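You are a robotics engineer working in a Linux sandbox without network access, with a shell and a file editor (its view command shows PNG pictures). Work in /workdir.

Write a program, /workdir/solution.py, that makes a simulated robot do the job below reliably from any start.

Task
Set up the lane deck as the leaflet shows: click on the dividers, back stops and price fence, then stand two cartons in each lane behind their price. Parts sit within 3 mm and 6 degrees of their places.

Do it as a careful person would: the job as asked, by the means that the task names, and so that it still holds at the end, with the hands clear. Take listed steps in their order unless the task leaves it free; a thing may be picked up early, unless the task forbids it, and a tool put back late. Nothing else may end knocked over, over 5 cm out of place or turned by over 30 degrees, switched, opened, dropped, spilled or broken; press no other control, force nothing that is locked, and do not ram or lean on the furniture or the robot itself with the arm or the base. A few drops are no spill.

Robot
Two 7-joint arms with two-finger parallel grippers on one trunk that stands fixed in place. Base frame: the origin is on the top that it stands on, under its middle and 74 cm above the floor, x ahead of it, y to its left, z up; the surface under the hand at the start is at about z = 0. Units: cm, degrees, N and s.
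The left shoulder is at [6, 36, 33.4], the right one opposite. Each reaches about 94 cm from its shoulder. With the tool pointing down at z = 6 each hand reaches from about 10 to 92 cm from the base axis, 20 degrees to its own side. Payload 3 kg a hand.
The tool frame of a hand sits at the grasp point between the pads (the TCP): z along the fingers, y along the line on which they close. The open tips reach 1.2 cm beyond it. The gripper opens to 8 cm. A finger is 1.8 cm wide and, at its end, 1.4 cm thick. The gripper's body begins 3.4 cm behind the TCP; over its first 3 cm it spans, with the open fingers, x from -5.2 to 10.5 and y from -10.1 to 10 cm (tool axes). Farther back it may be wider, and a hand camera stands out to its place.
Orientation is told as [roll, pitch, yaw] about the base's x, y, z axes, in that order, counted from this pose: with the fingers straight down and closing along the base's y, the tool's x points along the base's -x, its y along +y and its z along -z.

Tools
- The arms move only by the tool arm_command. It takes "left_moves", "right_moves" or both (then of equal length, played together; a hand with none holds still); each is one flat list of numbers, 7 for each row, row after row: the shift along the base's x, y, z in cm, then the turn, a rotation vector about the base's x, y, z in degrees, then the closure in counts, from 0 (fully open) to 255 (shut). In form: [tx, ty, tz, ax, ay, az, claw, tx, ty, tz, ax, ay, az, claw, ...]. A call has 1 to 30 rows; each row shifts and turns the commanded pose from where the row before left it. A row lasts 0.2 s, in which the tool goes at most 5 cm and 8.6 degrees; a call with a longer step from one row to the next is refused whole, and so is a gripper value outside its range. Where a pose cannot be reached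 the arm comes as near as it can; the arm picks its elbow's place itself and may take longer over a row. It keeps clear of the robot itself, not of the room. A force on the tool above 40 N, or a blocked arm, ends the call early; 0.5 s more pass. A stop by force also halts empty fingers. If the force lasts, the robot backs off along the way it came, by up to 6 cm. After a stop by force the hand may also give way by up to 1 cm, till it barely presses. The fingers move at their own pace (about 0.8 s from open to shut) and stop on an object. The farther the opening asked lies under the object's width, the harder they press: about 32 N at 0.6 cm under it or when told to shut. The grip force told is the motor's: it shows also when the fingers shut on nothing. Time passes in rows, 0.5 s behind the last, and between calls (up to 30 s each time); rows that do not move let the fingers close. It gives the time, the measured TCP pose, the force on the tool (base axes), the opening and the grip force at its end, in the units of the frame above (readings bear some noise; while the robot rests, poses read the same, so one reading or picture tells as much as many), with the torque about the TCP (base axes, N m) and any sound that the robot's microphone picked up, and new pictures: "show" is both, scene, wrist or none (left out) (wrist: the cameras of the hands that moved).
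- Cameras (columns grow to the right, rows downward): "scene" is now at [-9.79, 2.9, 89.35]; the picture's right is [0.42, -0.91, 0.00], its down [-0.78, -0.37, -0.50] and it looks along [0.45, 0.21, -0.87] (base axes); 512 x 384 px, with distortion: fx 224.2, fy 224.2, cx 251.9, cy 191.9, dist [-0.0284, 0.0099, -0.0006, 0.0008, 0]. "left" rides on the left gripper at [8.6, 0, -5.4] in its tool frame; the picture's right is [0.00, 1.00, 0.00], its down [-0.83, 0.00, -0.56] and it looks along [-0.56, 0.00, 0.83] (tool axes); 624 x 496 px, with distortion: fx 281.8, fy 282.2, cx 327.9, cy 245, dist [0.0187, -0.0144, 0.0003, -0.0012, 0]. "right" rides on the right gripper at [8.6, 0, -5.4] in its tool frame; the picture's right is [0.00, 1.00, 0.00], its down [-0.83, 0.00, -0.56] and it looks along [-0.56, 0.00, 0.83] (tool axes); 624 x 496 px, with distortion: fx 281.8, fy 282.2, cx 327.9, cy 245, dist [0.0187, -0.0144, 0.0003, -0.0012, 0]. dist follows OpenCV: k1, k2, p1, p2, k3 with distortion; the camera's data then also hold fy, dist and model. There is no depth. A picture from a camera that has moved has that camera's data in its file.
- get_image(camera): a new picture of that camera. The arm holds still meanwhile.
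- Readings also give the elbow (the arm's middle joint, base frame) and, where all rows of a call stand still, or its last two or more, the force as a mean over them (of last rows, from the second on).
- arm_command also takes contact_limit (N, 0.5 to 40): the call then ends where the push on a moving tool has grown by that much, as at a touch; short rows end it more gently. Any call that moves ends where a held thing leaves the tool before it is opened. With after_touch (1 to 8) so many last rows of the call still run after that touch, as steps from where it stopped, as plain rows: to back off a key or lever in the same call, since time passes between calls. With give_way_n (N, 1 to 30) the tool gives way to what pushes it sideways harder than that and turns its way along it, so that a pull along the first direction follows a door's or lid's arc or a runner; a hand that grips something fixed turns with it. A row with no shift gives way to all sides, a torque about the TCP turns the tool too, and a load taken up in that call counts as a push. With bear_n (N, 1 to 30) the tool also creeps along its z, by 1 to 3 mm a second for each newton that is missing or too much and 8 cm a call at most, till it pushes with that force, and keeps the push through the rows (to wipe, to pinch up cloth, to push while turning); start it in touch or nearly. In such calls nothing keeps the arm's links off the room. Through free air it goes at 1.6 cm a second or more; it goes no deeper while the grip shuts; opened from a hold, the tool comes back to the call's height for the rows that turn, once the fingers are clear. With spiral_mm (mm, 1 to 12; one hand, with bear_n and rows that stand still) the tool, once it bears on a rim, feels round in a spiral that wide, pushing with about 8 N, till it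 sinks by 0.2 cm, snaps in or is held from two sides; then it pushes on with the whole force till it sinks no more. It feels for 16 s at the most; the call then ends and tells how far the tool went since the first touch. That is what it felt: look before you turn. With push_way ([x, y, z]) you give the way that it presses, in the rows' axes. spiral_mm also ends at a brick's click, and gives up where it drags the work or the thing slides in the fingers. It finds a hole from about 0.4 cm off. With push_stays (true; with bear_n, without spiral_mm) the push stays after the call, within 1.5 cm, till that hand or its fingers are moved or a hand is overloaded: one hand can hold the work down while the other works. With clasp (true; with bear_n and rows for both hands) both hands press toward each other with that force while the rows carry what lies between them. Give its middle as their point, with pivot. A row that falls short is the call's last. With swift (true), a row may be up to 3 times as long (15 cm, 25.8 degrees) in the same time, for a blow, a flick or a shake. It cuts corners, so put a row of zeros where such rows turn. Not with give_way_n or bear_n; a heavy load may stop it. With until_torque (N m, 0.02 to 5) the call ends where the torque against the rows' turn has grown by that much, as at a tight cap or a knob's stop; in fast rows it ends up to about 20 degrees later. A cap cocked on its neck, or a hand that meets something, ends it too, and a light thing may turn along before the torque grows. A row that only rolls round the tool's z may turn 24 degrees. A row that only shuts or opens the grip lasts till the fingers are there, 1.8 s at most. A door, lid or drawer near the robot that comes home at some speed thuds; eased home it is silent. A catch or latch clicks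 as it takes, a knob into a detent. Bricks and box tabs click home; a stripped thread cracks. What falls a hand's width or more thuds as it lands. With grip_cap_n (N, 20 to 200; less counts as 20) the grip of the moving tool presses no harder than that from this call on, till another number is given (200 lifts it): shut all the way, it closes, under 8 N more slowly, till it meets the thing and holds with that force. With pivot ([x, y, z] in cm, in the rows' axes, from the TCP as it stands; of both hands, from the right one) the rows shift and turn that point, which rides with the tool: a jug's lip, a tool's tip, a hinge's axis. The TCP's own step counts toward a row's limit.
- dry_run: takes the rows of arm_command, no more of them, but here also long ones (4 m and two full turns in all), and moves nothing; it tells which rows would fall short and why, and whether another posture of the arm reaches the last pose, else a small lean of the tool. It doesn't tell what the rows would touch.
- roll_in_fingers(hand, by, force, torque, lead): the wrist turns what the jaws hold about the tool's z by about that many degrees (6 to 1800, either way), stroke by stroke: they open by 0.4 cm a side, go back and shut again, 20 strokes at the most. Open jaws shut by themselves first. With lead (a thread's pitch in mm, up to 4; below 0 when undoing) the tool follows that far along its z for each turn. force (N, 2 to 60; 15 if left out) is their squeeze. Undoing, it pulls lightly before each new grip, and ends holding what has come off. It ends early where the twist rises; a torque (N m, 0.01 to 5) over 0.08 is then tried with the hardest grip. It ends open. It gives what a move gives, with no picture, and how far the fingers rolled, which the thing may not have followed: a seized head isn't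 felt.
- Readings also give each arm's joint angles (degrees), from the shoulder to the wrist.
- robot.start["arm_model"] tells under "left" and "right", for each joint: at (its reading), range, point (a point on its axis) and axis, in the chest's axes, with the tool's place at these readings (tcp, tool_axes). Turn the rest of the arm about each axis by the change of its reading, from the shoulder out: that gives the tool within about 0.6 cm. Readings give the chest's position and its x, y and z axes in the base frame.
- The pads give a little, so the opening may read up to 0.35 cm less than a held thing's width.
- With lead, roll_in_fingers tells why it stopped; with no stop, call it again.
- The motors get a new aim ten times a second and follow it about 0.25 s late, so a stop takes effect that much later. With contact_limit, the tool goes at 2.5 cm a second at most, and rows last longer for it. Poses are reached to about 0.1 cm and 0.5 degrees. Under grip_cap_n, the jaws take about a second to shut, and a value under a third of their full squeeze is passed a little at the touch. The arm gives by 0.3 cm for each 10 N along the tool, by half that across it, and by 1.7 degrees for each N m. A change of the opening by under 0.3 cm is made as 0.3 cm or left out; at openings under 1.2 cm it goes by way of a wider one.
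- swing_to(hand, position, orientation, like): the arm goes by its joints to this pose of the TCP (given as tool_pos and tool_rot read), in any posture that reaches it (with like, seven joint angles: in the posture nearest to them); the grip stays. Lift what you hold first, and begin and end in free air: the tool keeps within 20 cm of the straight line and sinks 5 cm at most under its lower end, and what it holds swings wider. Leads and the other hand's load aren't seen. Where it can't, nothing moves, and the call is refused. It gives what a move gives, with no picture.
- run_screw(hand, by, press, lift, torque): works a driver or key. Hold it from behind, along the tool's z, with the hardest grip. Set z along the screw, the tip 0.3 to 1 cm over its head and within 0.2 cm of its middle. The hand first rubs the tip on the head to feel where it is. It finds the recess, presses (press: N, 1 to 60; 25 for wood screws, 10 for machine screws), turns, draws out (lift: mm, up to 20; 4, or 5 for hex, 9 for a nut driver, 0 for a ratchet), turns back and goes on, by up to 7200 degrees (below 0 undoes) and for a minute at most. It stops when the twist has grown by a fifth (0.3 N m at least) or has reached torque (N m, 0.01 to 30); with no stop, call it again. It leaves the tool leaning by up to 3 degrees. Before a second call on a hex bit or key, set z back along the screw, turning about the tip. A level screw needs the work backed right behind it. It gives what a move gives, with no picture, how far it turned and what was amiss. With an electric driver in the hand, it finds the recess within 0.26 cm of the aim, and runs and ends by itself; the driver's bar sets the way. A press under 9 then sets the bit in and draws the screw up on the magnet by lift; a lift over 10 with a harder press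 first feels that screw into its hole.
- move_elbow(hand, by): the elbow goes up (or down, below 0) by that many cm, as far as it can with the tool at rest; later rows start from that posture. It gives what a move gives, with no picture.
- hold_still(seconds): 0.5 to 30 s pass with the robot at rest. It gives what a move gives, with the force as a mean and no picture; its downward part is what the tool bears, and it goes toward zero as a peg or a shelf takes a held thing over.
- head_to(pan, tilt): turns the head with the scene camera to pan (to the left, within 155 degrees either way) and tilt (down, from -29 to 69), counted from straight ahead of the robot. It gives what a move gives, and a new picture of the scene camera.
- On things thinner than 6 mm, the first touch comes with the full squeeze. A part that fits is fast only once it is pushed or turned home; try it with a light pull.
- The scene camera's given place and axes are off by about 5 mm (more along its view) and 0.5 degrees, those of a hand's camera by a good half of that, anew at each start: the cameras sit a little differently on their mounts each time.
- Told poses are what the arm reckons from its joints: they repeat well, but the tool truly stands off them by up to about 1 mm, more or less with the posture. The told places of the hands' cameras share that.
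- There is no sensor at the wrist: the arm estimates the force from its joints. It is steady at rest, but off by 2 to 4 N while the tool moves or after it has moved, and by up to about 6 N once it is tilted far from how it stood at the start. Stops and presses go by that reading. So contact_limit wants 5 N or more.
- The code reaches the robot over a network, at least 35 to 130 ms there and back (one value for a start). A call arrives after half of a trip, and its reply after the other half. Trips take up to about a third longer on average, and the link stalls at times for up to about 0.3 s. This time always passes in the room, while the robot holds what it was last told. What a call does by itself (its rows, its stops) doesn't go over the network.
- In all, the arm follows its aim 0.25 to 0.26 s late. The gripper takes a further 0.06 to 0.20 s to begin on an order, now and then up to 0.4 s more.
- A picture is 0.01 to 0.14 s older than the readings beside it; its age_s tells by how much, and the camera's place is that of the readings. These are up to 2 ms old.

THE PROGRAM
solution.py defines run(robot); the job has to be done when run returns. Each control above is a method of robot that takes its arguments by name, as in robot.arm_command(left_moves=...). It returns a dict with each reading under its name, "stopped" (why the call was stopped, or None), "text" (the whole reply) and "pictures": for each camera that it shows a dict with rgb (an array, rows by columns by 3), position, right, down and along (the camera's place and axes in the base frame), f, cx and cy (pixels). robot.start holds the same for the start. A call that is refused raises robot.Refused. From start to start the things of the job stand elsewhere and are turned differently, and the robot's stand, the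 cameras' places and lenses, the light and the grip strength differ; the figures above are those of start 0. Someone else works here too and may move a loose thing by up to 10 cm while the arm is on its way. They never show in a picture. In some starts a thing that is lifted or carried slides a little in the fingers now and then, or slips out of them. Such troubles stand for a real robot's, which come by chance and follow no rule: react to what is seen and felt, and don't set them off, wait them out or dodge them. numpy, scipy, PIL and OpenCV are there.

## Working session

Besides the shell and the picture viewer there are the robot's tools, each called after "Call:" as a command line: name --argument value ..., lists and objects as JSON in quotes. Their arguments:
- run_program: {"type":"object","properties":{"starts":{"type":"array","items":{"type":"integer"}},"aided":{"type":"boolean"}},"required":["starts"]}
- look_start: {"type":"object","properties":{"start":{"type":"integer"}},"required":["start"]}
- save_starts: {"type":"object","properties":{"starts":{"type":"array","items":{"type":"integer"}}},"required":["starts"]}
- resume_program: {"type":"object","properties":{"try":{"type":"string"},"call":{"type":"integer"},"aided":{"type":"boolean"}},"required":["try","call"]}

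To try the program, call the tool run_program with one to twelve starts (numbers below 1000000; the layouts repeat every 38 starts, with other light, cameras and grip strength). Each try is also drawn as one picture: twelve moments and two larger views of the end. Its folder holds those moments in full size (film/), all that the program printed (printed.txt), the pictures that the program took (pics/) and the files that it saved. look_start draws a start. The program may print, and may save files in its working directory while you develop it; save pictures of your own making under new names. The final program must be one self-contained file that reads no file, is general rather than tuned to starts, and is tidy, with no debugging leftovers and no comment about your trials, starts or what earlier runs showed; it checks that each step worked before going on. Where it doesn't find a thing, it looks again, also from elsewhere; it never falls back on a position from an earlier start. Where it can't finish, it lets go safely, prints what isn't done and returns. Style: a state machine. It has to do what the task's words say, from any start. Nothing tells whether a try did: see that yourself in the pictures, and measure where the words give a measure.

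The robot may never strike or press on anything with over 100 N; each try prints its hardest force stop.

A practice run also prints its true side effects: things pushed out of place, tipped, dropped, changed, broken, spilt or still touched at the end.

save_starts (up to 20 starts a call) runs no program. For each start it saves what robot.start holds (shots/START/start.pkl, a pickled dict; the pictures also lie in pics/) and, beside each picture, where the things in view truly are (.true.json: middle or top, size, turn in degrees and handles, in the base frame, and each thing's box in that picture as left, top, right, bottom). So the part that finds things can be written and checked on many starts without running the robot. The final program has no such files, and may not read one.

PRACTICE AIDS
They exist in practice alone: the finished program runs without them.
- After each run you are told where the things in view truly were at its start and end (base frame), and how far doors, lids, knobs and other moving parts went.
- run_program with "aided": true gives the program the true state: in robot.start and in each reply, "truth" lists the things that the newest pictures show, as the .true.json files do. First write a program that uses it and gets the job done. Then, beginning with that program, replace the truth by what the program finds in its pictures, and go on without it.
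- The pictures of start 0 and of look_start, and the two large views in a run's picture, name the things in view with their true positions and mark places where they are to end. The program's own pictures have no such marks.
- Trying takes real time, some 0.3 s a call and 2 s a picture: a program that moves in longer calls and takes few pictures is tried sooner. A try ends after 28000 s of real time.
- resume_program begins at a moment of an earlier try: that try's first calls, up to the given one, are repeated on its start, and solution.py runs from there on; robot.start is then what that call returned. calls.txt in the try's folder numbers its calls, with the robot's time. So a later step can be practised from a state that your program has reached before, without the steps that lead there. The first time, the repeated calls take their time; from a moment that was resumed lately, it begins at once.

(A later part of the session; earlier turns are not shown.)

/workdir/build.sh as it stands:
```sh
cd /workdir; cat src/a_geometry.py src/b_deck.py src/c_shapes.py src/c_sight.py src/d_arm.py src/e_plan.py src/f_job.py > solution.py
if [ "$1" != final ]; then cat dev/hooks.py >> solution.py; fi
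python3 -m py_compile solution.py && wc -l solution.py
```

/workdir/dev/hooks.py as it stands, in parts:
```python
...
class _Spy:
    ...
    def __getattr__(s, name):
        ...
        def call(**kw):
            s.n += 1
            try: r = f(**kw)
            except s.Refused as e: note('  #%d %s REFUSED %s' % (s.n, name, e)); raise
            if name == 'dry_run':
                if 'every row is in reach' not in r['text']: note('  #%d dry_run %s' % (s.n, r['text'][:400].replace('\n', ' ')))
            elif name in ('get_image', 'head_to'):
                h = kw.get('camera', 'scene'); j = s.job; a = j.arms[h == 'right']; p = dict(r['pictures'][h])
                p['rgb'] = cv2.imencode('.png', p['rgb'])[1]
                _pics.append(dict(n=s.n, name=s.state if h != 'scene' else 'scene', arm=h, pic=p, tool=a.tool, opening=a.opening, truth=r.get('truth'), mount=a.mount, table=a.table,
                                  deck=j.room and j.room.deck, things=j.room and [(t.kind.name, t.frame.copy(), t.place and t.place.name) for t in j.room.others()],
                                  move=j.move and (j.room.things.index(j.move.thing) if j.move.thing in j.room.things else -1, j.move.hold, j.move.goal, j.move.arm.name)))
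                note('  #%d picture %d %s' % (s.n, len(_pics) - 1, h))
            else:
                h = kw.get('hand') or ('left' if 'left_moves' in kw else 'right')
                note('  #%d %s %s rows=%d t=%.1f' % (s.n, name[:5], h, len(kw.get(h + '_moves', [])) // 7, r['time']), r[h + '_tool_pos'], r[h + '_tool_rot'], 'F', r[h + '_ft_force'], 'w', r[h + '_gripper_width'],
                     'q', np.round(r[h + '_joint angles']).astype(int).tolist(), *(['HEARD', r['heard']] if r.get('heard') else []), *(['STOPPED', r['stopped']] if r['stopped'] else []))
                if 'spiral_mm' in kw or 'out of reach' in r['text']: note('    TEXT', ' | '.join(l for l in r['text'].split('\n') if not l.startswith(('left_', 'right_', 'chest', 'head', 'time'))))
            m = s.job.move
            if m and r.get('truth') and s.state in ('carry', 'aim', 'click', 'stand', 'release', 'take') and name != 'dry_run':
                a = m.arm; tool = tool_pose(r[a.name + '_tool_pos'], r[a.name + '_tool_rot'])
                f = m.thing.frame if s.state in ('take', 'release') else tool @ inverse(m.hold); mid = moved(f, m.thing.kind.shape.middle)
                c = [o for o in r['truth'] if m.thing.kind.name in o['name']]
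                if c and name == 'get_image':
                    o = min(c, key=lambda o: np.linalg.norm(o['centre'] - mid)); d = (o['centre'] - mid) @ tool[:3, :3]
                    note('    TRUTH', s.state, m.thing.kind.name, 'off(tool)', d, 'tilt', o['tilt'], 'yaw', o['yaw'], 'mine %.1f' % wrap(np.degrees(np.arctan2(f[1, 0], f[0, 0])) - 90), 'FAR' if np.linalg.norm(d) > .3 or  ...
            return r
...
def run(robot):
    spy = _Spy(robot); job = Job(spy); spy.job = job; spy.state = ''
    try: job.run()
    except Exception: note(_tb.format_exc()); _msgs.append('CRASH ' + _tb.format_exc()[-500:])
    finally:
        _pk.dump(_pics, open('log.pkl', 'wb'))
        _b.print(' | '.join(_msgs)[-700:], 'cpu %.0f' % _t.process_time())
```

Call:
run_program --starts '[1,2,3,4,5,6,7,14]' --aided true

```text
start 1: the program ran to its end; ended at 0 s after 0 calls; force stops 0; side effects: none; picture: runs/012_start1/film.png
truly, at the start (base frame, cm): rose soap carton middle [42.0, -27.7, 4.3], turned -7.0 degrees; rose soap carton middle [41.7, -37.0, 4.3], turned -8.0 degrees; air freshener carton middle [24.4, -26.4, 3.9], turned -98.0 degrees; air freshener carton middle [25.3, -34.3, 3.9], turned -117.0 degrees; flush block carton middle [56.1, -16.4, 3.5], turned -126.0 degrees; flush block carton middle [59.3, -32.3, 3.5], turned -86.0 degrees; moth ball carton middle [31.8, -22.7, 3.7], turned -87.0 degrees; moth ball carton middle [33.8, -35.2, 3.7], turned -85.0 degrees; lane divider middle [28.8, 43.3, 2.0], turned -83.0 degrees; lane divider middle [29.4, 36.5, 2.0], turned -87.0 degrees; lane divider middle [31.6, 30.8, 2.0], turned -92.0 degrees; lane divider middle [33.1, 26.5, 2.0], turned -94.0 degrees; lane divider middle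 [34.5, 22.4, 2.0], turned -91.0 degrees; back stop middle [41.2, 38.3, 2.8], turned -114.0 degrees; back stop middle [45.6, 16.8, 2.8], turned -97.0 degrees; back stop middle [44.5, 28.2, 2.8], turned -108.0 degrees
truly, at the end (base frame, cm): rose soap carton middle [42.0, -27.7, 4.3], turned -7.0 degrees; rose soap carton middle [41.7, -37.0, 4.3], turned -8.0 degrees; air freshener carton middle [24.4, -26.4, 3.9], turned -98.0 degrees; air freshener carton middle [25.3, -34.3, 3.9], turned -117.0 degrees; flush block carton middle [56.1, -16.4, 3.5], turned -126.0 degrees; flush block carton middle [59.3, -32.3, 3.5], turned -86.0 degrees; moth ball carton middle [31.8, -22.7, 3.7], turned -87.0 degrees; moth ball carton middle [33.8, -35.2, 3.7], turned -85.0 degrees; lane divider middle [28.8, 43.3, 2.0], turned -83.0 degrees; lane divider middle [29.4, 36.5, 2.0], turned -87.0 degrees; lane divider middle [31.6, 30.8, 2.0], turned -92.0 degrees; lane divider middle [33.1, 26.5, 2.0], turned -94.0 degrees; lane divider middle [34.5, 22.4, 2.0], turned -91.0 degrees; back stop middle [41.2, 38.3, 2.8], turned -114.0 degrees; back stop middle [45.6, 16.8, 2.8], turned -97.0 degrees; back stop middle [44.5, 28.2, 2.8], turned -108.0 degrees
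CRASH ^^^^^^^^^^^^^^^^^^^^^^^^^^^^^^^^^^^^^^^^^^^^^^^^^^^^^^^
  File "solution.py", line 855, in follow
    if self.send(path[at:at + 30], **options)['stopped']:
       ~~~~~~~~~^^^^^^^^^^^^^^^^^^^^^^^^^^^^^
  File "solution.py", line 847, in send
    reply = self.robot.arm_command(**{f'{self.name}_moves': self.rows(path)}, **options)
  File "solution.py", line 1425, in call
    try: r = f(**kw)
             ^
UnboundLocalError: cannot access local variable 'f' where it is not associated with a value
 cpu 1

start 2: the program ran to its end; ended at 0 s after 0 calls; force stops 0; side effects: none; picture: runs/012_start2/film.png
truly, at the start (base frame, cm): rose soap carton middle [42.5, -28.1, 4.3], turned -101.0 degrees; rose soap carton middle [41.7, -39.0, 4.3], turned -74.0 degrees; air freshener carton middle [13.3, -18.4, 3.9], turned 135.0 degrees; air freshener carton middle [20.4, -27.4, 3.9], turned -86.0 degrees; flush block carton middle [49.4, -22.0, 3.5], turned -87.0 degrees; flush block carton middle [60.9, -35.9, 3.5], turned -69.0 degrees; moth ball carton middle [36.3, -27.9, 3.7], turned -79.0 degrees; moth ball carton middle [34.0, -36.2, 3.7], turned 143.0 degrees; lane divider middle [24.6, 39.1, 2.0], turned -97.0 degrees; lane divider middle [28.6, 33.2, 2.0], turned -73.0 degrees; lane divider middle [33.3, 27.3, 2.0], turned -87.0 degrees; lane divider middle [33.9, 21.7, 2.0], turned -92.0 degrees; lane divider middle [28.1, 16.9, 2.0], turned -93.0 degrees; back stop middle [55.9, 20.9, 2.8], turned -114.0 degrees; back stop middle [45.2, 22.0, 2.8], turned -90.0 degrees; back stop middle [48.1, 31.9, 2.8], turned -72.0 degrees
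truly, at the end (base frame, cm): rose soap carton middle [42.5, -28.1, 4.3], turned -101.0 degrees; rose soap carton middle [41.7, -39.0, 4.3], turned -74.0 degrees; air freshener carton middle [13.3, -18.4, 3.9], turned 135.0 degrees; air freshener carton middle [20.4, -27.4, 3.9], turned -86.0 degrees; flush block carton middle [49.4, -22.0, 3.5], turned -87.0 degrees; flush block carton middle [60.9, -35.9, 3.5], turned -69.0 degrees; moth ball carton middle [36.3, -27.9, 3.7], turned -79.0 degrees; moth ball carton middle [34.0, -36.2, 3.7], turned 143.0 degrees; lane divider middle [24.6, 39.1, 2.0], turned -97.0 degrees; lane divider middle [28.6, 33.2, 2.0], turned -73.0 degrees; lane divider middle [33.3, 27.3, 2.0], turned -87.0 degrees; lane divider middle [33.9, 21.7, 2.0], turned -92.0 degrees; lane divider middle [28.1, 16.9, 2.0], turned -93.0 degrees; back stop middle [55.9, 20.9, 2.8], turned -114.0 degrees; back stop middle [45.2, 22.0, 2.8], turned -90.0 degrees; back stop middle [48.1, 31.9, 2.8], turned -72.0 degrees
CRASH ^^^^^^^^^^^^^^^^^^^^^^^^^^^^^^^^^^^^^^^^^^^^^^^^^^^^^^^
  File "solution.py", line 855, in follow
    if self.send(path[at:at + 30], **options)['stopped']:
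       ~~~~~~~~~^^^^^^^^^^^^^^^^^^^^^^^^^^^^^
  File "solution.py", line 847, in send
    reply = self.robot.arm_command(**{f'{self.name}_moves': self.rows(path)}, **options)
  File "solution.py", line 1425, in call
    try: r = f(**kw)
             ^
UnboundLocalError: cannot access local variable 'f' where it is not associated with a value
 cpu 0

start 3: the program ran to its end; ended at 0 s after 0 calls; force stops 0; side effects: none; picture: runs/012_start3/film.png
truly, at the start (base frame, cm): rose soap carton middle [43.5, -26.6, 4.3], turned -74.0 degrees; rose soap carton middle [40.8, -40.0, 4.3], turned -85.0 degrees; air freshener carton middle [16.3, -26.2, 3.9], turned -96.0 degrees; air freshener carton middle [26.6, -33.7, 3.9], turned -107.0 degrees; flush block carton middle [50.2, -31.5, 3.5], turned -87.0 degrees; flush block carton middle [56.4, -37.4, 3.5], turned -103.0 degrees; moth ball carton middle [34.0, -29.8, 3.7], turned -170.0 degrees; moth ball carton middle [34.5, -41.9, 3.7], turned 67.0 degrees; lane divider middle [39.8, 39.0, 2.0], turned -100.0 degrees; lane divider middle [30.7, 31.6, 2.0], turned -94.0 degrees; lane divider middle [28.4, 26.0, 2.0], turned -92.0 degrees; lane divider middle [32.3, 21.4, 2.0], turned -88.0 degrees; lane divider middle [24.2, 17.1, 2.0], turned -89.0 degrees; back stop middle [42.6, 31.5, 2.8], turned -109.0 degrees; back stop middle [44.1, 18.6, 2.8], turned -106.0 degrees; back stop middle [55.3, 22.1, 2.8], turned -69.0 degrees
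truly, at the end (base frame, cm): rose soap carton middle [43.5, -26.6, 4.3], turned -74.0 degrees; rose soap carton middle [40.8, -40.0, 4.3], turned -85.0 degrees; air freshener carton middle [16.3, -26.2, 3.9], turned -96.0 degrees; air freshener carton middle [26.6, -33.7, 3.9], turned -107.0 degrees; flush block carton middle [50.2, -31.5, 3.5], turned -87.0 degrees; flush block carton middle [56.4, -37.4, 3.5], turned -103.0 degrees; moth ball carton middle [34.0, -29.8, 3.7], turned -170.0 degrees; moth ball carton middle [34.5, -41.9, 3.7], turned 67.0 degrees; lane divider middle [39.8, 39.0, 2.0], turned -100.0 degrees; lane divider middle [30.7, 31.6, 2.0], turned -94.0 degrees; lane divider middle [28.4, 26.0, 2.0], turned -92.0 degrees; lane divider middle [32.3, 21.4, 2.0], turned -88.0 degrees; lane divider middle [24.2, 17.1, 2.0], turned -89.0 degrees; back stop middle [42.6, 31.5, 2.8], turned -109.0 degrees; back stop middle [44.1, 18.6, 2.8], turned -106.0 degrees; back stop middle [55.3, 22.1, 2.8], turned -69.0 degrees
CRASH ^^^^^^^^^^^^^^^^^^^^^^^^^^^^^^^^^^^^^^^^^^^^^^^^^^^^^^^
  File "solution.py", line 855, in follow
    if self.send(path[at:at + 30], **options)['stopped']:
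       ~~~~~~~~~^^^^^^^^^^^^^^^^^^^^^^^^^^^^^
  File "solution.py", line 847, in send
    reply = self.robot.arm_command(**{f'{self.name}_moves': self.rows(path)}, **options)
  File "solution.py", line 1425, in call
    try: r = f(**kw)
             ^
UnboundLocalError: cannot access local variable 'f' where it is not associated with a value
 cpu 0

start 4: the program ran to its end; ended at 0 s after 0 calls; force stops 0; side effects: none; picture: runs/012_start4/film.png
truly, at the start (base frame, cm): rose soap carton middle [42.3, -30.4, 4.3], turned -85.0 degrees; rose soap carton middle [43.1, -41.2, 4.3], turned -125.0 degrees; air freshener carton middle [14.8, -19.8, 3.9], turned -108.0 degrees; air freshener carton middle [21.5, -33.3, 3.9], turned -58.0 degrees; flush block carton middle [47.5, -25.1, 3.5], turned -86.0 degrees; flush block carton middle [48.4, -33.1, 3.5], turned -80.0 degrees; moth ball carton middle [34.8, -31.4, 3.7], turned -103.0 degrees; moth ball carton middle [34.1, -42.1, 3.7], turned 26.0 degrees; lane divider middle [31.8, 39.7, 2.0], turned -91.0 degrees; lane divider middle [29.1, 32.3, 2.0], turned -88.0 degrees; lane divider middle [31.5, 28.6, 2.0], turned -92.0 degrees; lane divider middle [20.7, 24.2, 2.0], turned -99.0 degrees; lane divider middle [32.9, 19.5, 2.0], turned -87.0 degrees; back stop middle [55.1, 23.9, 2.8], turned -84.0 degrees; back stop middle [44.3, 24.3, 2.8], turned -128.0 degrees; back stop middle [58.9, 30.0, 2.8], turned -76.0 degrees
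truly, at the end (base frame, cm): rose soap carton middle [42.3, -30.4, 4.3], turned -85.0 degrees; rose soap carton middle [43.1, -41.2, 4.3], turned -125.0 degrees; air freshener carton middle [14.8, -19.8, 3.9], turned -108.0 degrees; air freshener carton middle [21.5, -33.3, 3.9], turned -58.0 degrees; flush block carton middle [47.5, -25.1, 3.5], turned -86.0 degrees; flush block carton middle [48.4, -33.1, 3.5], turned -80.0 degrees; moth ball carton middle [34.8, -31.4, 3.7], turned -103.0 degrees; moth ball carton middle [34.1, -42.1, 3.7], turned 26.0 degrees; lane divider middle [31.8, 39.7, 2.0], turned -91.0 degrees; lane divider middle [29.1, 32.3, 2.0], turned -88.0 degrees; lane divider middle [31.5, 28.6, 2.0], turned -92.0 degrees; lane divider middle [20.7, 24.2, 2.0], turned -99.0 degrees; lane divider middle [32.9, 19.5, 2.0], turned -87.0 degrees; back stop middle [55.1, 23.9, 2.8], turned -84.0 degrees; back stop middle [44.3, 24.3, 2.8], turned -128.0 degrees; back stop middle [58.9, 30.0, 2.8], turned -76.0 degrees
CRASH ^^^^^^^^^^^^^^^^^^^^^^^^^^^^^^^^^^^^^^^^^^^^^^^^^^^^^^^
  File "solution.py", line 855, in follow
    if self.send(path[at:at + 30], **options)['stopped']:
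       ~~~~~~~~~^^^^^^^^^^^^^^^^^^^^^^^^^^^^^
  File "solution.py", line 847, in send
    reply = self.robot.arm_command(**{f'{self.name}_moves': self.rows(path)}, **options)
  File "solution.py", line 1425, in call
    try: r = f(**kw)
             ^
UnboundLocalError: cannot access local variable 'f' where it is not associated with a value
 cpu 1

start 5: the program ran to its end; ended at 0 s after 0 calls; force stops 0; side effects: none; picture: runs/012_start5/film.png
truly, at the start (base frame, cm): rose soap carton middle [42.5, -2.0, 4.3], turned -82.0 degrees; rose soap carton middle [44.0, -14.5, 4.3], turned -73.0 degrees; air freshener carton middle [19.3, 7.9, 3.9], turned -95.0 degrees; air freshener carton middle [21.1, -14.0, 3.9], turned -111.0 degrees; flush block carton middle [49.1, 4.6, 3.5], turned -56.0 degrees; flush block carton middle [54.1, -8.3, 3.5], turned -101.0 degrees; moth ball carton middle [32.4, -6.1, 3.7], turned -80.0 degrees; moth ball carton middle [35.5, -15.6, 3.7], turned -95.0 degrees; lane divider middle [22.6, 64.9, 2.0], turned -83.0 degrees; lane divider middle [29.8, 58.7, 2.0], turned -91.0 degrees; lane divider middle [32.0, 55.0, 2.0], turned -93.0 degrees; lane divider middle [32.0, 47.9, 2.0], turned -87.0 degrees; lane divider middle [26.5, 43.2, 2.0], turned -93.0 degrees; back stop middle [42.2, 60.6, 2.8], turned -97.0 degrees; back stop middle [45.6, 45.6, 2.8], turned -97.0 degrees; back stop middle [47.8, 58.6, 2.8], turned -123.0 degrees
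truly, at the end (base frame, cm): rose soap carton middle [42.5, -2.0, 4.3], turned -82.0 degrees; rose soap carton middle [44.0, -14.5, 4.3], turned -73.0 degrees; air freshener carton middle [19.3, 7.9, 3.9], turned -95.0 degrees; air freshener carton middle [21.1, -14.0, 3.9], turned -111.0 degrees; flush block carton middle [49.1, 4.6, 3.5], turned -56.0 degrees; flush block carton middle [54.1, -8.3, 3.5], turned -101.0 degrees; moth ball carton middle [32.4, -6.1, 3.7], turned -80.0 degrees; moth ball carton middle [35.5, -15.6, 3.7], turned -95.0 degrees; lane divider middle [22.6, 64.9, 2.0], turned -83.0 degrees; lane divider middle [29.8, 58.7, 2.0], turned -91.0 degrees; lane divider middle [32.0, 55.0, 2.0], turned -93.0 degrees; lane divider middle [32.0, 47.9, 2.0], turned -87.0 degrees; lane divider middle [26.5, 43.2, 2.0], turned -93.0 degrees; back stop middle [42.2, 60.6, 2.8], turned -97.0 degrees; back stop middle [45.6, 45.6, 2.8], turned -97.0 degrees; back stop middle [47.8, 58.6, 2.8], turned -123.0 degrees
CRASH ^^^^^^^^^^^^^^^^^^^^^^^^^^^^^^^^^^^^^^^^^^^^^^^^^^^^^^^
  File "solution.py", line 855, in follow
    if self.send(path[at:at + 30], **options)['stopped']:
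       ~~~~~~~~~^^^^^^^^^^^^^^^^^^^^^^^^^^^^^
  File "solution.py", line 847, in send
    reply = self.robot.arm_command(**{f'{self.name}_moves': self.rows(path)}, **options)
  File "solution.py", line 1425, in call
    try: r = f(**kw)
             ^
UnboundLocalError: cannot access local variable 'f' where it is not associated with a value
 cpu 1

start 6: the program ran to its end; ended at 0 s after 0 calls; force stops 0; side effects: none; picture: runs/012_start6/film.png
truly, at the start (base frame, cm): rose soap carton middle [43.0, -10.5, 4.3], turned -116.0 degrees; rose soap carton middle [39.4, -28.2, 4.3], turned -105.0 degrees; air freshener carton middle [16.3, -7.6, 3.9], turned -96.0 degrees; air freshener carton middle [19.2, -18.9, 3.9], turned -111.0 degrees; flush block carton middle [49.7, -14.5, 3.5], turned -96.0 degrees; flush block carton middle [54.7, -22.9, 3.5], turned -119.0 degrees; moth ball carton middle [35.4, -15.4, 3.7], turned -86.0 degrees; moth ball carton middle [31.4, -27.2, 3.7], turned -89.0 degrees; lane divider middle [32.5, 41.5, 2.0], turned -93.0 degrees; lane divider middle [33.5, 36.7, 2.0], turned -89.0 degrees; lane divider middle [34.7, 32.8, 2.0], turned -87.0 degrees; back stop middle [33.3, 50.2, 2.8], turned -112.0 degrees; back stop middle [44.1, 32.5, 2.8], turned -100.0 degrees; back stop middle [59.2, 34.0, 2.8], turned -108.0 degrees; back stop middle [38.9, 47.2, 2.8], turned -119.0 degrees; price fence middle [45.9, 12.3, 1.7], turned -93.0 degrees
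truly, at the end (base frame, cm): rose soap carton middle [43.0, -10.5, 4.3], turned -116.0 degrees; rose soap carton middle [39.4, -28.2, 4.3], turned -105.0 degrees; air freshener carton middle [16.3, -7.6, 3.9], turned -96.0 degrees; air freshener carton middle [19.2, -18.9, 3.9], turned -111.0 degrees; flush block carton middle [49.7, -14.5, 3.5], turned -96.0 degrees; flush block carton middle [54.7, -22.9, 3.5], turned -119.0 degrees; moth ball carton middle [35.4, -15.4, 3.7], turned -86.0 degrees; moth ball carton middle [31.4, -27.2, 3.7], turned -89.0 degrees; lane divider middle [32.5, 41.5, 2.0], turned -93.0 degrees; lane divider middle [33.5, 36.7, 2.0], turned -89.0 degrees; lane divider middle [34.7, 32.8, 2.0], turned -87.0 degrees; back stop middle [33.3, 50.2, 2.8], turned -112.0 degrees; back stop middle [44.1, 32.5, 2.8], turned -100.0 degrees; back stop middle [59.2, 34.0, 2.8], turned -108.0 degrees; back stop middle [38.9, 47.2, 2.8], turned -119.0 degrees; price fence middle [45.9, 12.3, 1.7], turned -93.0 degrees
CRASH ^^^^^^^^^^^^^^^^^^^^^^^^^^^^^^^^^^^^^^^^^^^^^^^^^^^^^^^
  File "solution.py", line 855, in follow
    if self.send(path[at:at + 30], **options)['stopped']:
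       ~~~~~~~~~^^^^^^^^^^^^^^^^^^^^^^^^^^^^^
  File "solution.py", line 847, in send
    reply = self.robot.arm_command(**{f'{self.name}_moves': self.rows(path)}, **options)
  File "solution.py", line 1425, in call
    try: r = f(**kw)
             ^
UnboundLocalError: cannot access local variable 'f' where it is not associated with a value
 cpu 1

start 7: the program ran to its end; ended at 0 s after 0 calls; force stops 0; side effects: none; picture: runs/012_start7/film.png
truly, at the start (base frame, cm): rose soap carton middle [44.7, -31.1, 4.3], turned -98.0 degrees; rose soap carton middle [41.0, -44.1, 4.3], turned -83.0 degrees; air freshener carton middle [16.3, -24.1, 3.9], turned -129.0 degrees; air freshener carton middle [29.1, -31.3, 3.9], turned -55.0 degrees; flush block carton middle [52.1, -28.4, 3.5], turned -108.0 degrees; flush block carton middle [48.1, -39.1, 3.5], turned -105.0 degrees; moth ball carton middle [36.3, -27.4, 3.7], turned -88.0 degrees; moth ball carton middle [33.7, -41.1, 3.7], turned -109.0 degrees; lane divider middle [27.1, 38.8, 2.0], turned -71.0 degrees; lane divider middle [29.5, 31.3, 2.0], turned -95.0 degrees; lane divider middle [32.3, 26.5, 2.0], turned -94.0 degrees; lane divider middle [23.0, 21.4, 2.0], turned -91.0 degrees; lane divider middle [29.4, 17.2, 2.0], turned -91.0 degrees; back stop middle [41.4, 34.1, 2.8], turned -64.0 degrees; back stop middle [40.0, 20.2, 2.8], turned -86.0 degrees; back stop middle [57.2, 33.2, 2.8], turned -86.0 degrees
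truly, at the end (base frame, cm): rose soap carton middle [44.7, -31.1, 4.3], turned -98.0 degrees; rose soap carton middle [41.0, -44.1, 4.3], turned -83.0 degrees; air freshener carton middle [16.3, -24.1, 3.9], turned -129.0 degrees; air freshener carton middle [29.1, -31.3, 3.9], turned -55.0 degrees; flush block carton middle [52.1, -28.4, 3.5], turned -108.0 degrees; flush block carton middle [48.1, -39.1, 3.5], turned -105.0 degrees; moth ball carton middle [36.3, -27.4, 3.7], turned -88.0 degrees; moth ball carton middle [33.7, -41.1, 3.7], turned -109.0 degrees; lane divider middle [27.1, 38.8, 2.0], turned -71.0 degrees; lane divider middle [29.5, 31.3, 2.0], turned -95.0 degrees; lane divider middle [32.3, 26.5, 2.0], turned -94.0 degrees; lane divider middle [23.0, 21.4, 2.0], turned -91.0 degrees; lane divider middle [29.4, 17.2, 2.0], turned -91.0 degrees; back stop middle [41.4, 34.1, 2.8], turned -64.0 degrees; back stop middle [40.0, 20.2, 2.8], turned -86.0 degrees; back stop middle [57.2, 33.2, 2.8], turned -86.0 degrees
CRASH ^^^^^^^^^^^^^^^^^^^^^^^^^^^^^^^^^^^^^^^^^^^^^^^^^^^^^^^
  File "solution.py", line 855, in follow
    if self.send(path[at:at + 30], **options)['stopped']:
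       ~~~~~~~~~^^^^^^^^^^^^^^^^^^^^^^^^^^^^^
  File "solution.py", line 847, in send
    reply = self.robot.arm_command(**{f'{self.name}_moves': self.rows(path)}, **options)
  File "solution.py", line 1425, in call
    try: r = f(**kw)
             ^
UnboundLocalError: cannot access local variable 'f' where it is not associated with a value
 cpu 0

start 14: the program ran to its end; ended at 0 s after 0 calls; force stops 0; side effects: none; picture: runs/012_start14/film.png
truly, at the start (base frame, cm): rose soap carton middle [42.3, -23.4, 4.3], turned 143.0 degrees; rose soap carton middle [55.8, -30.0, 4.3], turned -75.0 degrees; air freshener carton middle [25.6, -23.6, 3.9], turned -94.0 degrees; air freshener carton middle [13.4, -22.7, 3.9], turned -85.0 degrees; flush block carton middle [48.8, -20.0, 3.5], turned -90.0 degrees; flush block carton middle [37.5, -43.3, 3.5], turned -99.0 degrees; moth ball carton middle [35.0, -24.5, 3.7], turned -111.0 degrees; moth ball carton middle [33.6, -34.9, 3.7], turned 9.0 degrees; lane divider middle [39.8, 43.0, 2.0], turned -93.0 degrees; lane divider middle [28.3, 37.7, 2.0], turned -104.0 degrees; lane divider middle [34.1, 32.2, 2.0], turned -91.0 degrees; lane divider middle [26.6, 26.6, 2.0], turned -89.0 degrees; lane divider middle [32.4, 22.9, 2.0], turned -86.0 degrees; back stop middle [55.9, 26.7, 2.8], turned -103.0 degrees; back stop middle [44.2, 25.9, 2.8], turned -91.0 degrees; back stop middle [62.5, 29.3, 2.8], turned -115.0 degrees
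truly, at the end (base frame, cm): rose soap carton middle [42.3, -23.4, 4.3], turned 143.0 degrees; rose soap carton middle [55.8, -30.0, 4.3], turned -75.0 degrees; air freshener carton middle [25.6, -23.6, 3.9], turned -94.0 degrees; air freshener carton middle [13.4, -22.7, 3.9], turned -85.0 degrees; flush block carton middle [48.8, -20.0, 3.5], turned -90.0 degrees; flush block carton middle [37.5, -43.3, 3.5], turned -99.0 degrees; moth ball carton middle [35.0, -24.5, 3.7], turned -111.0 degrees; moth ball carton middle [33.6, -34.9, 3.7], turned 9.0 degrees; lane divider middle [39.8, 43.0, 2.0], turned -93.0 degrees; lane divider middle [28.3, 37.7, 2.0], turned -104.0 degrees; lane divider middle [34.1, 32.2, 2.0], turned -91.0 degrees; lane divider middle [26.6, 26.6, 2.0], turned -89.0 degrees; lane divider middle [32.4, 22.9, 2.0], turned -86.0 degrees; back stop middle [55.9, 26.7, 2.8], turned -103.0 degrees; back stop middle [44.2, 25.9, 2.8], turned -91.0 degrees; back stop middle [62.5, 29.3, 2.8], turned -115.0 degrees
CRASH ^^^^^^^^^^^^^^^^^^^^^^^^^^^^^^^^^^^^^^^^^^^^^^^^^^^^^^^
  File "solution.py", line 855, in follow
    if self.send(path[at:at + 30], **options)['stopped']:
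       ~~~~~~~~~^^^^^^^^^^^^^^^^^^^^^^^^^^^^^
  File "solution.py", line 847, in send
    reply = self.robot.arm_command(**{f'{self.name}_moves': self.rows(path)}, **options)
  File "solution.py", line 1425, in call
    try: r = f(**kw)
             ^
UnboundLocalError: cannot access local variable 'f' where it is not associated with a value
 cpu 1
```

```bash
cd /workdir && sed -i "s/f = m.thing.frame if s.state in ('take', 'release') else tool @ inverse(m.hold); mid = moved(f, /fr = m.thing.frame if s.state in ('take', 'release') else tool @ inverse(m.hold); mid = moved(fr, /; s/np.arctan2(f\[1, 0\], f\[0, 0\])/np.arctan2(fr[1, 0], fr[0, 0])/; s/_msgs.append('CRASH ' + _tb.format_exc()\[-500:\])/_msgs.append('CRASH ' + _tb.format_exc()[-120:])/; s/\[-700:\]/[-400:]/" dev/hooks.py && sh build.sh && rm -rf runs/012_*
```

```text
1474 solution.py
```

Call:
run_program --starts '[2]' --aided true

```text
start 2: the program ran to its end; ended at 88 s after 71 calls; force stops 0; side effects: none; picture: runs/013_start2/film.png
truly, at the start (base frame, cm): rose soap carton middle [42.5, -28.1, 4.3], turned -101.0 degrees; rose soap carton middle [41.7, -39.0, 4.3], turned -74.0 degrees; air freshener carton middle [13.3, -18.4, 3.9], turned 135.0 degrees; air freshener carton middle [20.4, -27.4, 3.9], turned -86.0 degrees; flush block carton middle [49.4, -22.0, 3.5], turned -87.0 degrees; flush block carton middle [60.9, -35.9, 3.5], turned -69.0 degrees; moth ball carton middle [36.3, -27.9, 3.7], turned -79.0 degrees; moth ball carton middle [34.0, -36.2, 3.7], turned 143.0 degrees; lane divider middle [24.6, 39.1, 2.0], turned -97.0 degrees; lane divider middle [28.6, 33.2, 2.0], turned -73.0 degrees; lane divider middle [33.3, 27.3, 2.0], turned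 -87.0 degrees; lane divider middle [33.9, 21.7, 2.0], turned -92.0 degrees; lane divider middle [28.1, 16.9, 2.0], turned -93.0 degrees; back stop middle [55.9, 20.9, 2.8], turned -114.0 degrees; back stop middle [45.2, 22.0, 2.8], turned -90.0 degrees; back stop middle [48.1, 31.9, 2.8], turned -72.0 degrees
truly, at the end (base frame, cm): rose soap carton middle [42.5, -28.1, 4.3], turned -101.0 degrees; rose soap carton middle [41.7, -39.0, 4.3], turned -74.0 degrees; air freshener carton middle [13.3, -18.4, 3.9], turned 135.0 degrees; air freshener carton middle [20.4, -27.4, 3.9], turned -86.0 degrees; flush block carton middle [49.4, -22.0, 3.5], turned -87.0 degrees; flush block carton middle [60.9, -35.9, 3.5], turned -69.0 degrees; moth ball carton middle [36.3, -27.9, 3.7], turned -79.0 degrees; moth ball carton middle [34.0, -36.2, 3.7], turned 143.0 degrees; lane divider middle [24.6, 39.1, 2.0], turned -97.0 degrees; lane divider middle [28.6, 33.2, 2.0], turned -73.0 degrees; lane divider middle [33.3, 27.3, 2.0], turned -87.0 degrees; lane divider middle [33.9, 21.7, 2.0], turned -92.0 degrees; lane divider middle [28.1, 16.9, 2.0], turned -93.0 degrees; back stop middle [55.9, 20.9, 2.8], turned -114.0 degrees; back stop middle [45.2, 22.0, 2.8], turned -90.0 degrees; back stop middle [48.1, 31.9, 2.8], turned -72.0 degrees
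CRASH _tool_pos'], r[a.name + '_tool_rot'])
                                ~^^^^^^^^^^^^^^^^^^^^^^
KeyError: 'left_tool_pos'
 cpu 13
```

```bash
cd /workdir && sed -i "s/a = m.arm; tool = tool_pose(r\[a.name + '_tool_pos'\], r\[a.name + '_tool_rot'\])/tool = m.arm.tool/" dev/hooks.py && sh build.sh && rm -rf runs/013_*
```

```text
1474 solution.py
```

Call:
run_program --starts '[2,3]' --aided true

```text
start 2: the program ran to its end; ended at 134 s after 103 calls; force stops 0; side effects: none; picture: runs/014_start2/film.png
truly, at the start (base frame, cm): rose soap carton middle [42.5, -28.1, 4.3], turned -101.0 degrees; rose soap carton middle [41.7, -39.0, 4.3], turned -74.0 degrees; air freshener carton middle [13.3, -18.4, 3.9], turned 135.0 degrees; air freshener carton middle [20.4, -27.4, 3.9], turned -86.0 degrees; flush block carton middle [49.4, -22.0, 3.5], turned -87.0 degrees; flush block carton middle [60.9, -35.9, 3.5], turned -69.0 degrees; moth ball carton middle [36.3, -27.9, 3.7], turned -79.0 degrees; moth ball carton middle [34.0, -36.2, 3.7], turned 143.0 degrees; lane divider middle [24.6, 39.1, 2.0], turned -97.0 degrees; lane divider middle [28.6, 33.2, 2.0], turned -73.0 degrees; lane divider middle [33.3, 27.3, 2.0], turned -87.0 degrees; lane divider middle [33.9, 21.7, 2.0], turned -92.0 degrees; lane divider middle [28.1, 16.9, 2.0], turned -93.0 degrees; back stop middle [55.9, 20.9, 2.8], turned -114.0 degrees; back stop middle [45.2, 22.0, 2.8], turned -90.0 degrees; back stop middle [48.1, 31.9, 2.8], turned -72.0 degrees
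truly, at the end (base frame, cm): rose soap carton middle [42.5, -28.1, 4.3], turned -101.0 degrees; rose soap carton middle [41.7, -39.0, 4.3], turned -74.0 degrees; air freshener carton middle [13.3, -18.4, 3.9], turned 135.0 degrees; air freshener carton middle [20.4, -27.4, 3.9], turned -86.0 degrees; flush block carton middle [49.4, -22.0, 3.5], turned -87.0 degrees; flush block carton middle [60.9, -35.9, 3.5], turned -69.0 degrees; moth ball carton middle [36.3, -27.9, 3.7], turned -79.0 degrees; moth ball carton middle [34.0, -36.2, 3.7], turned 143.0 degrees; lane divider middle [24.6, 39.1, 2.0], turned -97.0 degrees; lane divider middle [28.6, 33.2, 2.0], turned -73.0 degrees; lane divider middle [33.3, 27.3, 2.0], turned -87.0 degrees; lane divider middle [33.4, -19.4, 3.5], turned 90.0 degrees; lane divider middle [28.1, 16.9, 2.0], turned -93.0 degrees; back stop middle [55.9, 20.9, 2.8], turned -114.0 degrees; back stop middle [45.2, 22.0, 2.8], turned -90.0 degrees; back stop middle [48.1, 31.9, 2.8], turned -72.0 degrees
not click | the divider 5 did not click | the divider 5 did not click | not done: divider 5, divider 4, divider 3, divider 2, divider 1, back stop 4, back stop 3, back stop 2, back stop 1, price fence, rear flush block carton, rear moth ball carton, rear air freshener carton, rear rose soap carton, front flush block carton, front moth ball carton, front air freshener carton, front rose soap carton cpu 13

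start 3: the program ran to its end; ended at 318 s after 245 calls; force stops 0; side effects: none; picture: runs/014_start3/film.png
truly, at the start (base frame, cm): rose soap carton middle [43.5, -26.6, 4.3], turned -74.0 degrees; rose soap carton middle [40.8, -40.0, 4.3], turned -85.0 degrees; air freshener carton middle [16.3, -26.2, 3.9], turned -96.0 degrees; air freshener carton middle [26.6, -33.7, 3.9], turned -107.0 degrees; flush block carton middle [50.2, -31.5, 3.5], turned -87.0 degrees; flush block carton middle [56.4, -37.4, 3.5], turned -103.0 degrees; moth ball carton middle [34.0, -29.8, 3.7], turned -170.0 degrees; moth ball carton middle [34.5, -41.9, 3.7], turned 67.0 degrees; lane divider middle [39.8, 39.0, 2.0], turned -100.0 degrees; lane divider middle [30.7, 31.6, 2.0], turned -94.0 degrees; lane divider middle [28.4, 26.0, 2.0], turned -92.0 degrees; lane divider middle [32.3, 21.4, 2.0], turned -88.0 degrees; lane divider middle [24.2, 17.1, 2.0], turned -89.0 degrees; back stop middle [42.6, 31.5, 2.8], turned -109.0 degrees; back stop middle [44.1, 18.6, 2.8], turned -106.0 degrees; back stop middle [55.3, 22.1, 2.8], turned -69.0 degrees
truly, at the end (base frame, cm): rose soap carton middle [43.5, -26.6, 4.3], turned -74.0 degrees; rose soap carton middle [40.8, -40.0, 4.3], turned -85.0 degrees; air freshener carton middle [16.3, -26.2, 3.9], turned -96.0 degrees; air freshener carton middle [26.6, -33.7, 3.9], turned -107.0 degrees; flush block carton middle [50.2, -31.5, 3.5], turned -87.0 degrees; flush block carton middle [56.4, -37.4, 3.5], turned -103.0 degrees; moth ball carton middle [34.0, -29.8, 3.7], turned -170.0 degrees; moth ball carton middle [34.5, -41.9, 3.7], turned 67.0 degrees; lane divider middle [33.4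, 11.4, 3.4], turned -90.0 degrees; lane divider middle [33.4, 3.7, 3.4], turned -90.0 degrees; lane divider middle [33.4, -4.0, 3.4], turned -90.0 degrees; lane divider middle [33.4, -19.4, 3.4], turned 90.0 degrees; lane divider middle [33.4, -11.7, 3.4], turned -89.0 degrees; back stop middle [34.3, 7.6, 4.2], turned -90.0 degrees; back stop middle [34.7, -15.6, 4.2], turned -89.0 degrees; back stop middle [35.1, -0.2, 4.2], turned -90.0 degrees
the divider 1 did not click | no way to set the price fence | not done: price fence, rear flush block carton, rear moth ball carton, rear air freshener carton, rear rose soap carton, front flush block carton, front moth ball carton, front air freshener carton, front rose soap carton cpu 25
```

```bash
cd /workdir; sed -n '50,90p' runs/014_start2/notes.txt | cut -c1-230; grep -B12 -A16 "did not click" runs/014_start3/notes.txt | cut -c1-200;  grep "TRUTH\|AIM" runs/014_start3/notes.txt | cut -c1-150; tail -12 runs/014_start3/notes.txt | cut -c1-300
```

```text
STATE take_stock
STATE choose
  PLAN left divider [33.69 21.78  2.  ] -> divider 5 [ 33.26 -19.33   1.4 ] grip [0.  0.  3.1] 0.3 z [ 0.26  0.   -0.97] cost 3.3 cpu 1.6
STATE take
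  #70 arm_c left rows=8 t=87.9 [33.83, 21.86, 8.11] [0.3, 15.3, -1.9] F [-1.2, 1.2, 1.0] w 1.95 q [-12, 2, 37, 162, 9, 31, 15]
  #71 picture 21 left
    TRUTH take divider off(tool) [-0.2  -0.07 -0.05] tilt 0 yaw -92.0 mine 88.2 
   agree take divider [33.77 21.84  2.  ] 0.99 1.00 
  #72 arm_c left rows=3 t=90.0 [33.7, 21.97, 6.11] [0.3, 15.2, -1.9] F [-0.9, 1.0, 0.6] w 1.95 q [-11, 7, 35, 162, 3, 27, 19]
  #73 arm_c left rows=7 t=92.0 [33.79, 21.77, 3.07] [0.3, 15.2, -2.0] F [-0.3, 1.6, 0.7] w 1.95 q [-10, 15, 30, 160, -8, 21, 27]
  #74 arm_c left rows=1 t=93.1 [33.8, 21.76, 3.08] [-0.1, 15.2, -2.0] F [-0.8, 0.5, 0.4] w 0.23 q [-10, 15, 31, 160, -8, 21, 26]
  #75 picture 22 left
    TRUTH take divider off(tool) [-0.13 -0.03 -0.03] tilt 0 yaw -92.0 mine 88.1 
STATE carry
  #76 arm_c left rows=28 t=99.6 [33.29, -19.26, 6.31] [0.1, 15.4, -179.9] F [-0.9, 1.0, -0.6] w 0.23 q [23, 46, 45, 111, -69, 48, -68]
STATE aim
  #77 picture 23 left
    TRUTH aim divider off(tool) [-0.04 -0.14  0.02] tilt 0 yaw 90.0 mine -89.8 
  AIM divider slide [-0.11 -0.1   0.1   0.35  2.25 -0.41] deck [ 0.1  -0.03  0.05  0.   -0.01  0.02]
STATE click
  #78 arm_c left rows=3 t=101.0 [33.63, -19.39, 5.68] [0.0, 13.3, 179.7] F [-0.2, 0.5, 1.9] w 0.23 q [23, 48, 45, 110, -68, 47, -71]
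  #79 arm_c left rows=4 t=102.3 [33.52, -19.35, 4.93] [0.0, 13.3, 179.7] F [-0.7, 0.6, 0.9] w 0.23 q [23, 49, 45, 110, -68, 47, -70]
  #80 arm_c left rows=5 t=103.9 [33.52, -19.38, 4.61] [0.1, 13.9, 179.5] F [-0.7, 2.6, 10.5] w 0.23 q [24, 49, 44, 109, -69, 46, -70]
  #81 arm_c left rows=1 t=105.0 [33.52, -19.38, 4.6] [0.1, 13.9, 179.5] F [-1.2, 4.1, 14.8] w 0.23 q [24, 49, 44, 109, -69, 46, -70]
  #82 arm_c left rows=1 t=105.7 [33.52, -19.4, 4.59] [0.1, 13.9, 179.6] F [-1.4, 4.9, 17.3] w 0.23 q [24, 49, 44, 109, -69, 46, -70]
  #83 arm_c left rows=1 t=106.5 [33.51, -19.42, 4.58] [0.1, 14.0, 179.6] F [-2.4, 6.1, 22.0] w 0.23 q [24, 49, 44, 109, -69, 46, -70]
  #84 arm_c left rows=6 t=108.3 [33.47, -19.26, 6.44] [0.0, 13.2, 179.3] F [0.8, -0.4, -0.2] w 0.23 q [22, 47, 46, 111, -66, 47, -72]
PRINT the divider 5 did not click
STATE aim
  #85 picture 24 left
    TRUTH aim divider off(tool) [ 0.13 -0.05 -0.14] tilt 2 yaw 89.0 mine -90.1 FAR
  AIM divider slide [-0.03 -0.01  0.11 -0.02  1.22  0.15] deck [ 0.09 -0.07  0.05 -0.   -0.   -0.01]
STATE click
  #86 arm_c left rows=2 t=109.4 [33.51, -19.43, 5.81] [0.3, 12.0, 179.7] F [-0.5, -0.8, 1.5] w 0.23 q [22, 48, 46, 110, -66, 47, -72]
  #87 arm_c left rows=4 t=110.8 [33.61, -19.4, 5.02] [0.3, 12.0, 179.7] F [-1.5, 0.8, -0.1] w 0.23 q [22, 49, 45, 109, -67, 46, -72]
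  #88 arm_c left rows=5 t=112.4 [33.54, -19.41, 4.67] [0.3, 12.9, 179.7] F [-3.2, 2.5, 8.1] w 0.23 q [23, 49, 44, 109, -68, 46, -71]
  #89 arm_c left rows=1 t=113.1 [33.52, -19.43, 4.58] [0.3, 12.9, 179.7] F [-5.9, 6.0, 12.2] w 0.23 q [24, 49, 44, 109, -68, 46, -71]
  #90 arm_c left rows=1 t=113.9 [33.51, -19.42, 4.57] [0.3, 12.9, 179.7] F [-5.4, 5.2, 15.2] w 0.23 q [24, 49, 44, 109, -68, 46, -71]
  #91 arm_c left rows=1 t=114.7 [33.51, -19.43, 4.56] [0.4, 12.8, 179.7] F [-5.9, 6.2, 17.7] w 0.23 q [24, 49, 44, 109, -68, 46, -71]
  #92 arm_c left rows=6 t=116.5 [33.59, -19.33, 6.44] [0.3, 12.0, 179.7] F [-1.5, 0.4, -0.6] w 0.23 q [21, 48, 47, 110, -66, 47, -72]
PRINT the divider 5 did not click
STATE carry
  #147 arm_c left rows=14 t=200.3 [33.23, 11.26, 6.85] [-0.5, 15.2, -0.6] F [-0.7, -1.0, 0.1] w 0.23 q [-18, 16, 52, 154, -9, 29, 42]
STATE aim
  #148 picture 35 left
    TRUTH aim divider off(tool) [-0.04  0.05 -0.06] tilt 0 yaw -91.0 mine 89.8 
  AIM divider slide [ 0.04  0.04 -0.16 -0.23 -0.51  0.3 ] deck [ 0.08  0.01 -0.07 -0.    0.    0.02]
STATE click
  #149 arm_c left rows=3 t=201.6 [33.39, 11.43, 5.78] [-0.7, 15.7, -0.2] F [-0.3, 0.4, 0.0] w 0.23 q [-16, 19, 49, 153, -11, 28, 43]
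  #150 arm_c left rows=4 t=203.0 [33.37, 11.41, 5.12] [-0.7, 15.7, -0.2] F [0.9, 0.6, 5.1] w 0.23 q [-14, 20, 46, 153, -13, 27, 44]
  #151 arm_c left rows=5 t=204.6 [33.33, 11.44, 5.0] [-0.4, 15.5, -0.1] F [-8.3, 4.7, 26.7] w 0.23 q [-13, 20, 46, 153, -13, 26, 45] HEARD snap
  #152 arm_c left rows=1 t=205.4 [33.33, 11.44, 5.0] [-0.5, 15.6, -0.1] F [-1.4, 4.3, 2.8] w 0.23 q [-13, 20, 46, 153, -13, 26, 45]
  #153 arm_c left rows=4 t=206.8 [33.35, 11.34, 6.58] [-0.7, 15.7, -0.2] F [0.2, -0.2, -0.7] w 0.23 q [-17, 17, 51, 153, -8, 29, 42] HEARD pop
PRINT the divider 1 did not click
STATE aim
  #154 picture 36 left
    TRUTH aim divider off(tool) [-0.1  -0.07  0.13] tilt 0 yaw -90.0 mine 89.9 
  AIM divider slide [ 0.01 -0.03  0.01 -0.11 -0.62 -0.01] deck [ 0.04  0.   -0.04  0.    0.    0.02]
STATE click
  #155 arm_c left rows=2 t=208.0 [33.37, 11.37, 5.85] [-0.6, 16.2, -0.2] F [-0.6, 0.6, -1.1] w 0.23 q [-15, 19, 49, 153, -10, 28, 43]
  #156 arm_c left rows=4 t=209.4 [33.39, 11.43, 5.14] [-0.6, 16.2, -0.2] F [0.1, 0.2, 0.4] w 0.23 q [-14, 20, 47, 152, -12, 27, 44]
  #157 arm_c left rows=5 t=211.0 [33.35, 11.42, 4.99] [-0.8, 16.0, -0.3] F [-10.5, 4.0, 29.0] w 0.23 q [-13, 20, 46, 153, -12, 27, 44] HEARD snap
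  #158 arm_c left rows=1 t=211.8 [33.35, 11.42, 4.99] [-0.9, 16.0, -0.3] F [0.3, -0.2, 0.0] w 0.23 q [-14, 20, 46, 153, -12, 27, 44]
STATE release
  #159 arm_c left rows=1 t=213.0 [33.36, 11.42, 4.98] [-0.8, 16.5, -0.3] F [0.1, -0.6, -0.5] w 1.44 q [-14, 21, 46, 152, -12, 27, 44]
  #160 arm_c left rows=4 t=214.4 [33.36, 11.41, 9.93] [-0.9, 16.4, -0.3] F [-0.1, 0.3, 0.1] w 1.44 q [-28, 10, 64, 154, 3, 35, 34]
STATE choose
STATE inspect
  #162 arm_c left rows=4 t=216.1 [36.91, 4.97, 22.58] [-0.4, 24.9, -0.5] F [-2.1, -2.1, -0.5] w 7.96 q [-31, 1, 70, 133, 16, 67, 30]
  #163 picture 37 left
    TRUTH take divider off(tool) [-0.16  0.11 -0.04] tilt 0 yaw -88.0 mine -87.6 
    TRUTH take divider off(tool) [-0.05 -0.   -0.01] tilt 0 yaw -87.0 mine -87.4 
    TRUTH aim divider off(tool) [-0.17  0.06 -0.13] tilt 1 yaw 91.0 mine 90.4 
  AIM divider slide [-0.11 -0.05 -0.03  0.13  0.92 -0.29] deck [ 0.19  0.1  -0.07 -0.02 -0.03  0.04]
    TRUTH take divider off(tool) [-0.06  0.02  0.  ] tilt 0 yaw -89.0 mine 91.2 
    TRUTH take divider off(tool) [-0.03 -0.01  0.  ] tilt 0 yaw -89.0 mine 91.3 
    TRUTH aim divider off(tool) [-0.12  0.06 -0.05] tilt 0 yaw -90.0 mine 90.3 
  AIM divider slide [ 0.01  0.04 -0.04 -0.05  0.07  0.1 ] deck [ 0.   -0.    0.01  0.03  0.02 -0.  ]
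    TRUTH take divider off(tool) [-0.07  0.05  0.  ] tilt 0 yaw -92.0 mine 88.0 
    TRUTH take divider off(tool) [-0.02 -0.01  0.  ] tilt 0 yaw -92.0 mine 88.1 
    TRUTH aim divider off(tool) [-0.08  0.02  0.04] tilt 0 yaw -90.0 mine 90.4 
  AIM divider slide [ 0.01  0.01  0.01 -0.01  0.69  0.19] deck [ 0.02  0.04  0.01  0.01  0.   -0.04]
    TRUTH take divider off(tool) [-0.12  0.11  0.  ] tilt 0 yaw -94.0 mine 85.9 
    TRUTH take divider off(tool) [-0.08 -0.04  0.  ] tilt 0 yaw -94.0 mine 85.9 
    TRUTH aim divider off(tool) [-0.1  -0.04 -0.02] tilt 0 yaw -90.0 mine 89.9 
  AIM divider slide [ 0.02  0.03 -0.13 -0.06 -0.31  0.15] deck [ 0.02  0.01  0.01  0.03  0.01 -0.06]
    TRUTH take divider off(tool) [-0.1   0.09 -0.03] tilt 0 yaw -100.0 mine 80.2 
    TRUTH take divider off(tool) [-0.11 -0.12 -0.03] tilt 1 yaw -100.0 mine 80.3 
    TRUTH aim divider off(tool) [-0.04  0.05 -0.06] tilt 0 yaw -91.0 mine 89.8 
  AIM divider slide [ 0.04  0.04 -0.16 -0.23 -0.51  0.3 ] deck [ 0.08  0.01 -0.07 -0.    0.    0.02]
    TRUTH aim divider off(tool) [-0.1  -0.07  0.13] tilt 0 yaw -90.0 mine 89.9 
  AIM divider slide [ 0.01 -0.03  0.01 -0.11 -0.62 -0.01] deck [ 0.04  0.   -0.04  0.    0.    0.02]
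    TRUTH take back stop off(tool) [0.09 0.04 0.  ] tilt 0 yaw -106.0 mine -106.8 
    TRUTH take back stop off(tool) [-0.08 -0.06 -0.  ] tilt 0 yaw -106.0 mine -106.2 
    TRUTH aim back stop off(tool) [-0.08 -0.02  0.  ] tilt 0 yaw -89.0 mine -89.8 
  AIM back stop slide [ 0.06  0.03 -0.07 -0.17 -0.38 -0.02] deck [0. 0. 0. 0. 0. 0.]
    TRUTH take back stop off(tool) [ 0.99  6.05 -0.01] tilt 0 yaw -69.0 mine -89.7 FAR
    TRUTH take back stop off(tool) [ 0.67  6.06 -0.01] tilt 0 yaw -69.0 mine -88.3 FAR
    TRUTH aim back stop off(tool) [-7.69 -1.12  2.34] tilt 0 yaw -89.0 mine -89.7 FAR
  AIM back stop slide [ 0.03  0.01 -0.05 -0.08 -0.39 -0.03] deck [0. 0. 0. 0. 0. 0.]
    TRUTH take back stop off(tool) [-0.07  0.09 -0.  ] tilt 0 yaw -69.0 mine -67.6 
    TRUTH take back stop off(tool) [-0.1 -0.  -0. ] tilt 0 yaw -69.0 mine -69.0 
    TRUTH aim back stop off(tool) [-0.11 -0.06 -0.04] tilt 0 yaw -90.0 mine -89.9 
  AIM back stop slide [-0.01 -0.01  0.01 -0.06 -0.57 -0.04] deck [0. 0. 0. 0. 0. 0.]
    TRUTH take back stop off(tool) [ 0.1   0.01 -0.  ] tilt 0 yaw -109.0 mine -109.1 
    TRUTH take back stop off(tool) [-0.18 -0.    0.  ] tilt 0 yaw -109.0 mine -108.6 
    TRUTH aim back stop off(tool) [-0.08 -0.03  0.02] tilt 0 yaw -90.0 mine -89.9 
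  AIM back stop slide [-0.01 -0.    0.01 -0.07 -0.39  0.02] deck [0. 0. 0. 0. 0. 0.]
   agree update divider [ 33.32 -11.74   3.4 ] 0.91 2.63 at place
   agree update divider [ 33.32 -11.74   3.4 ] 0.91 2.63 at place
   agree update divider [33.3  11.36  3.4 ] 0.97 2.45 at place
   agree update divider [33.3  11.36  3.4 ] 0.97 2.45 at place
   agree update divider [33.31 -4.04  3.4 ] 0.89 2.60 at place
   agree update divider [33.31 -4.04  3.4 ] 0.89 2.60 at place
   agree update divider [ 33.32 -19.44   3.4 ] 0.86 2.45 at place
   agree update divider [ 33.32 -19.44   3.4 ] 0.86 2.45 at place
STATE choose
PRINT no way to set the price fence
  #245 arm_c left rows=29 t=317.8 [11.95, 74.02, 39.38] [0.2, 0.2, 70.0] F [0.5, -0.3, -0.1] w 8.0 q [-98, -32, 14, 140, 8, 72, -18]
PRINT not done: price fence, rear flush block carton, rear moth ball carton, rear air freshener carton, rear rose soap carton, front flush block carton, front moth ball carton, front air freshener carton, front rose soap carton
```

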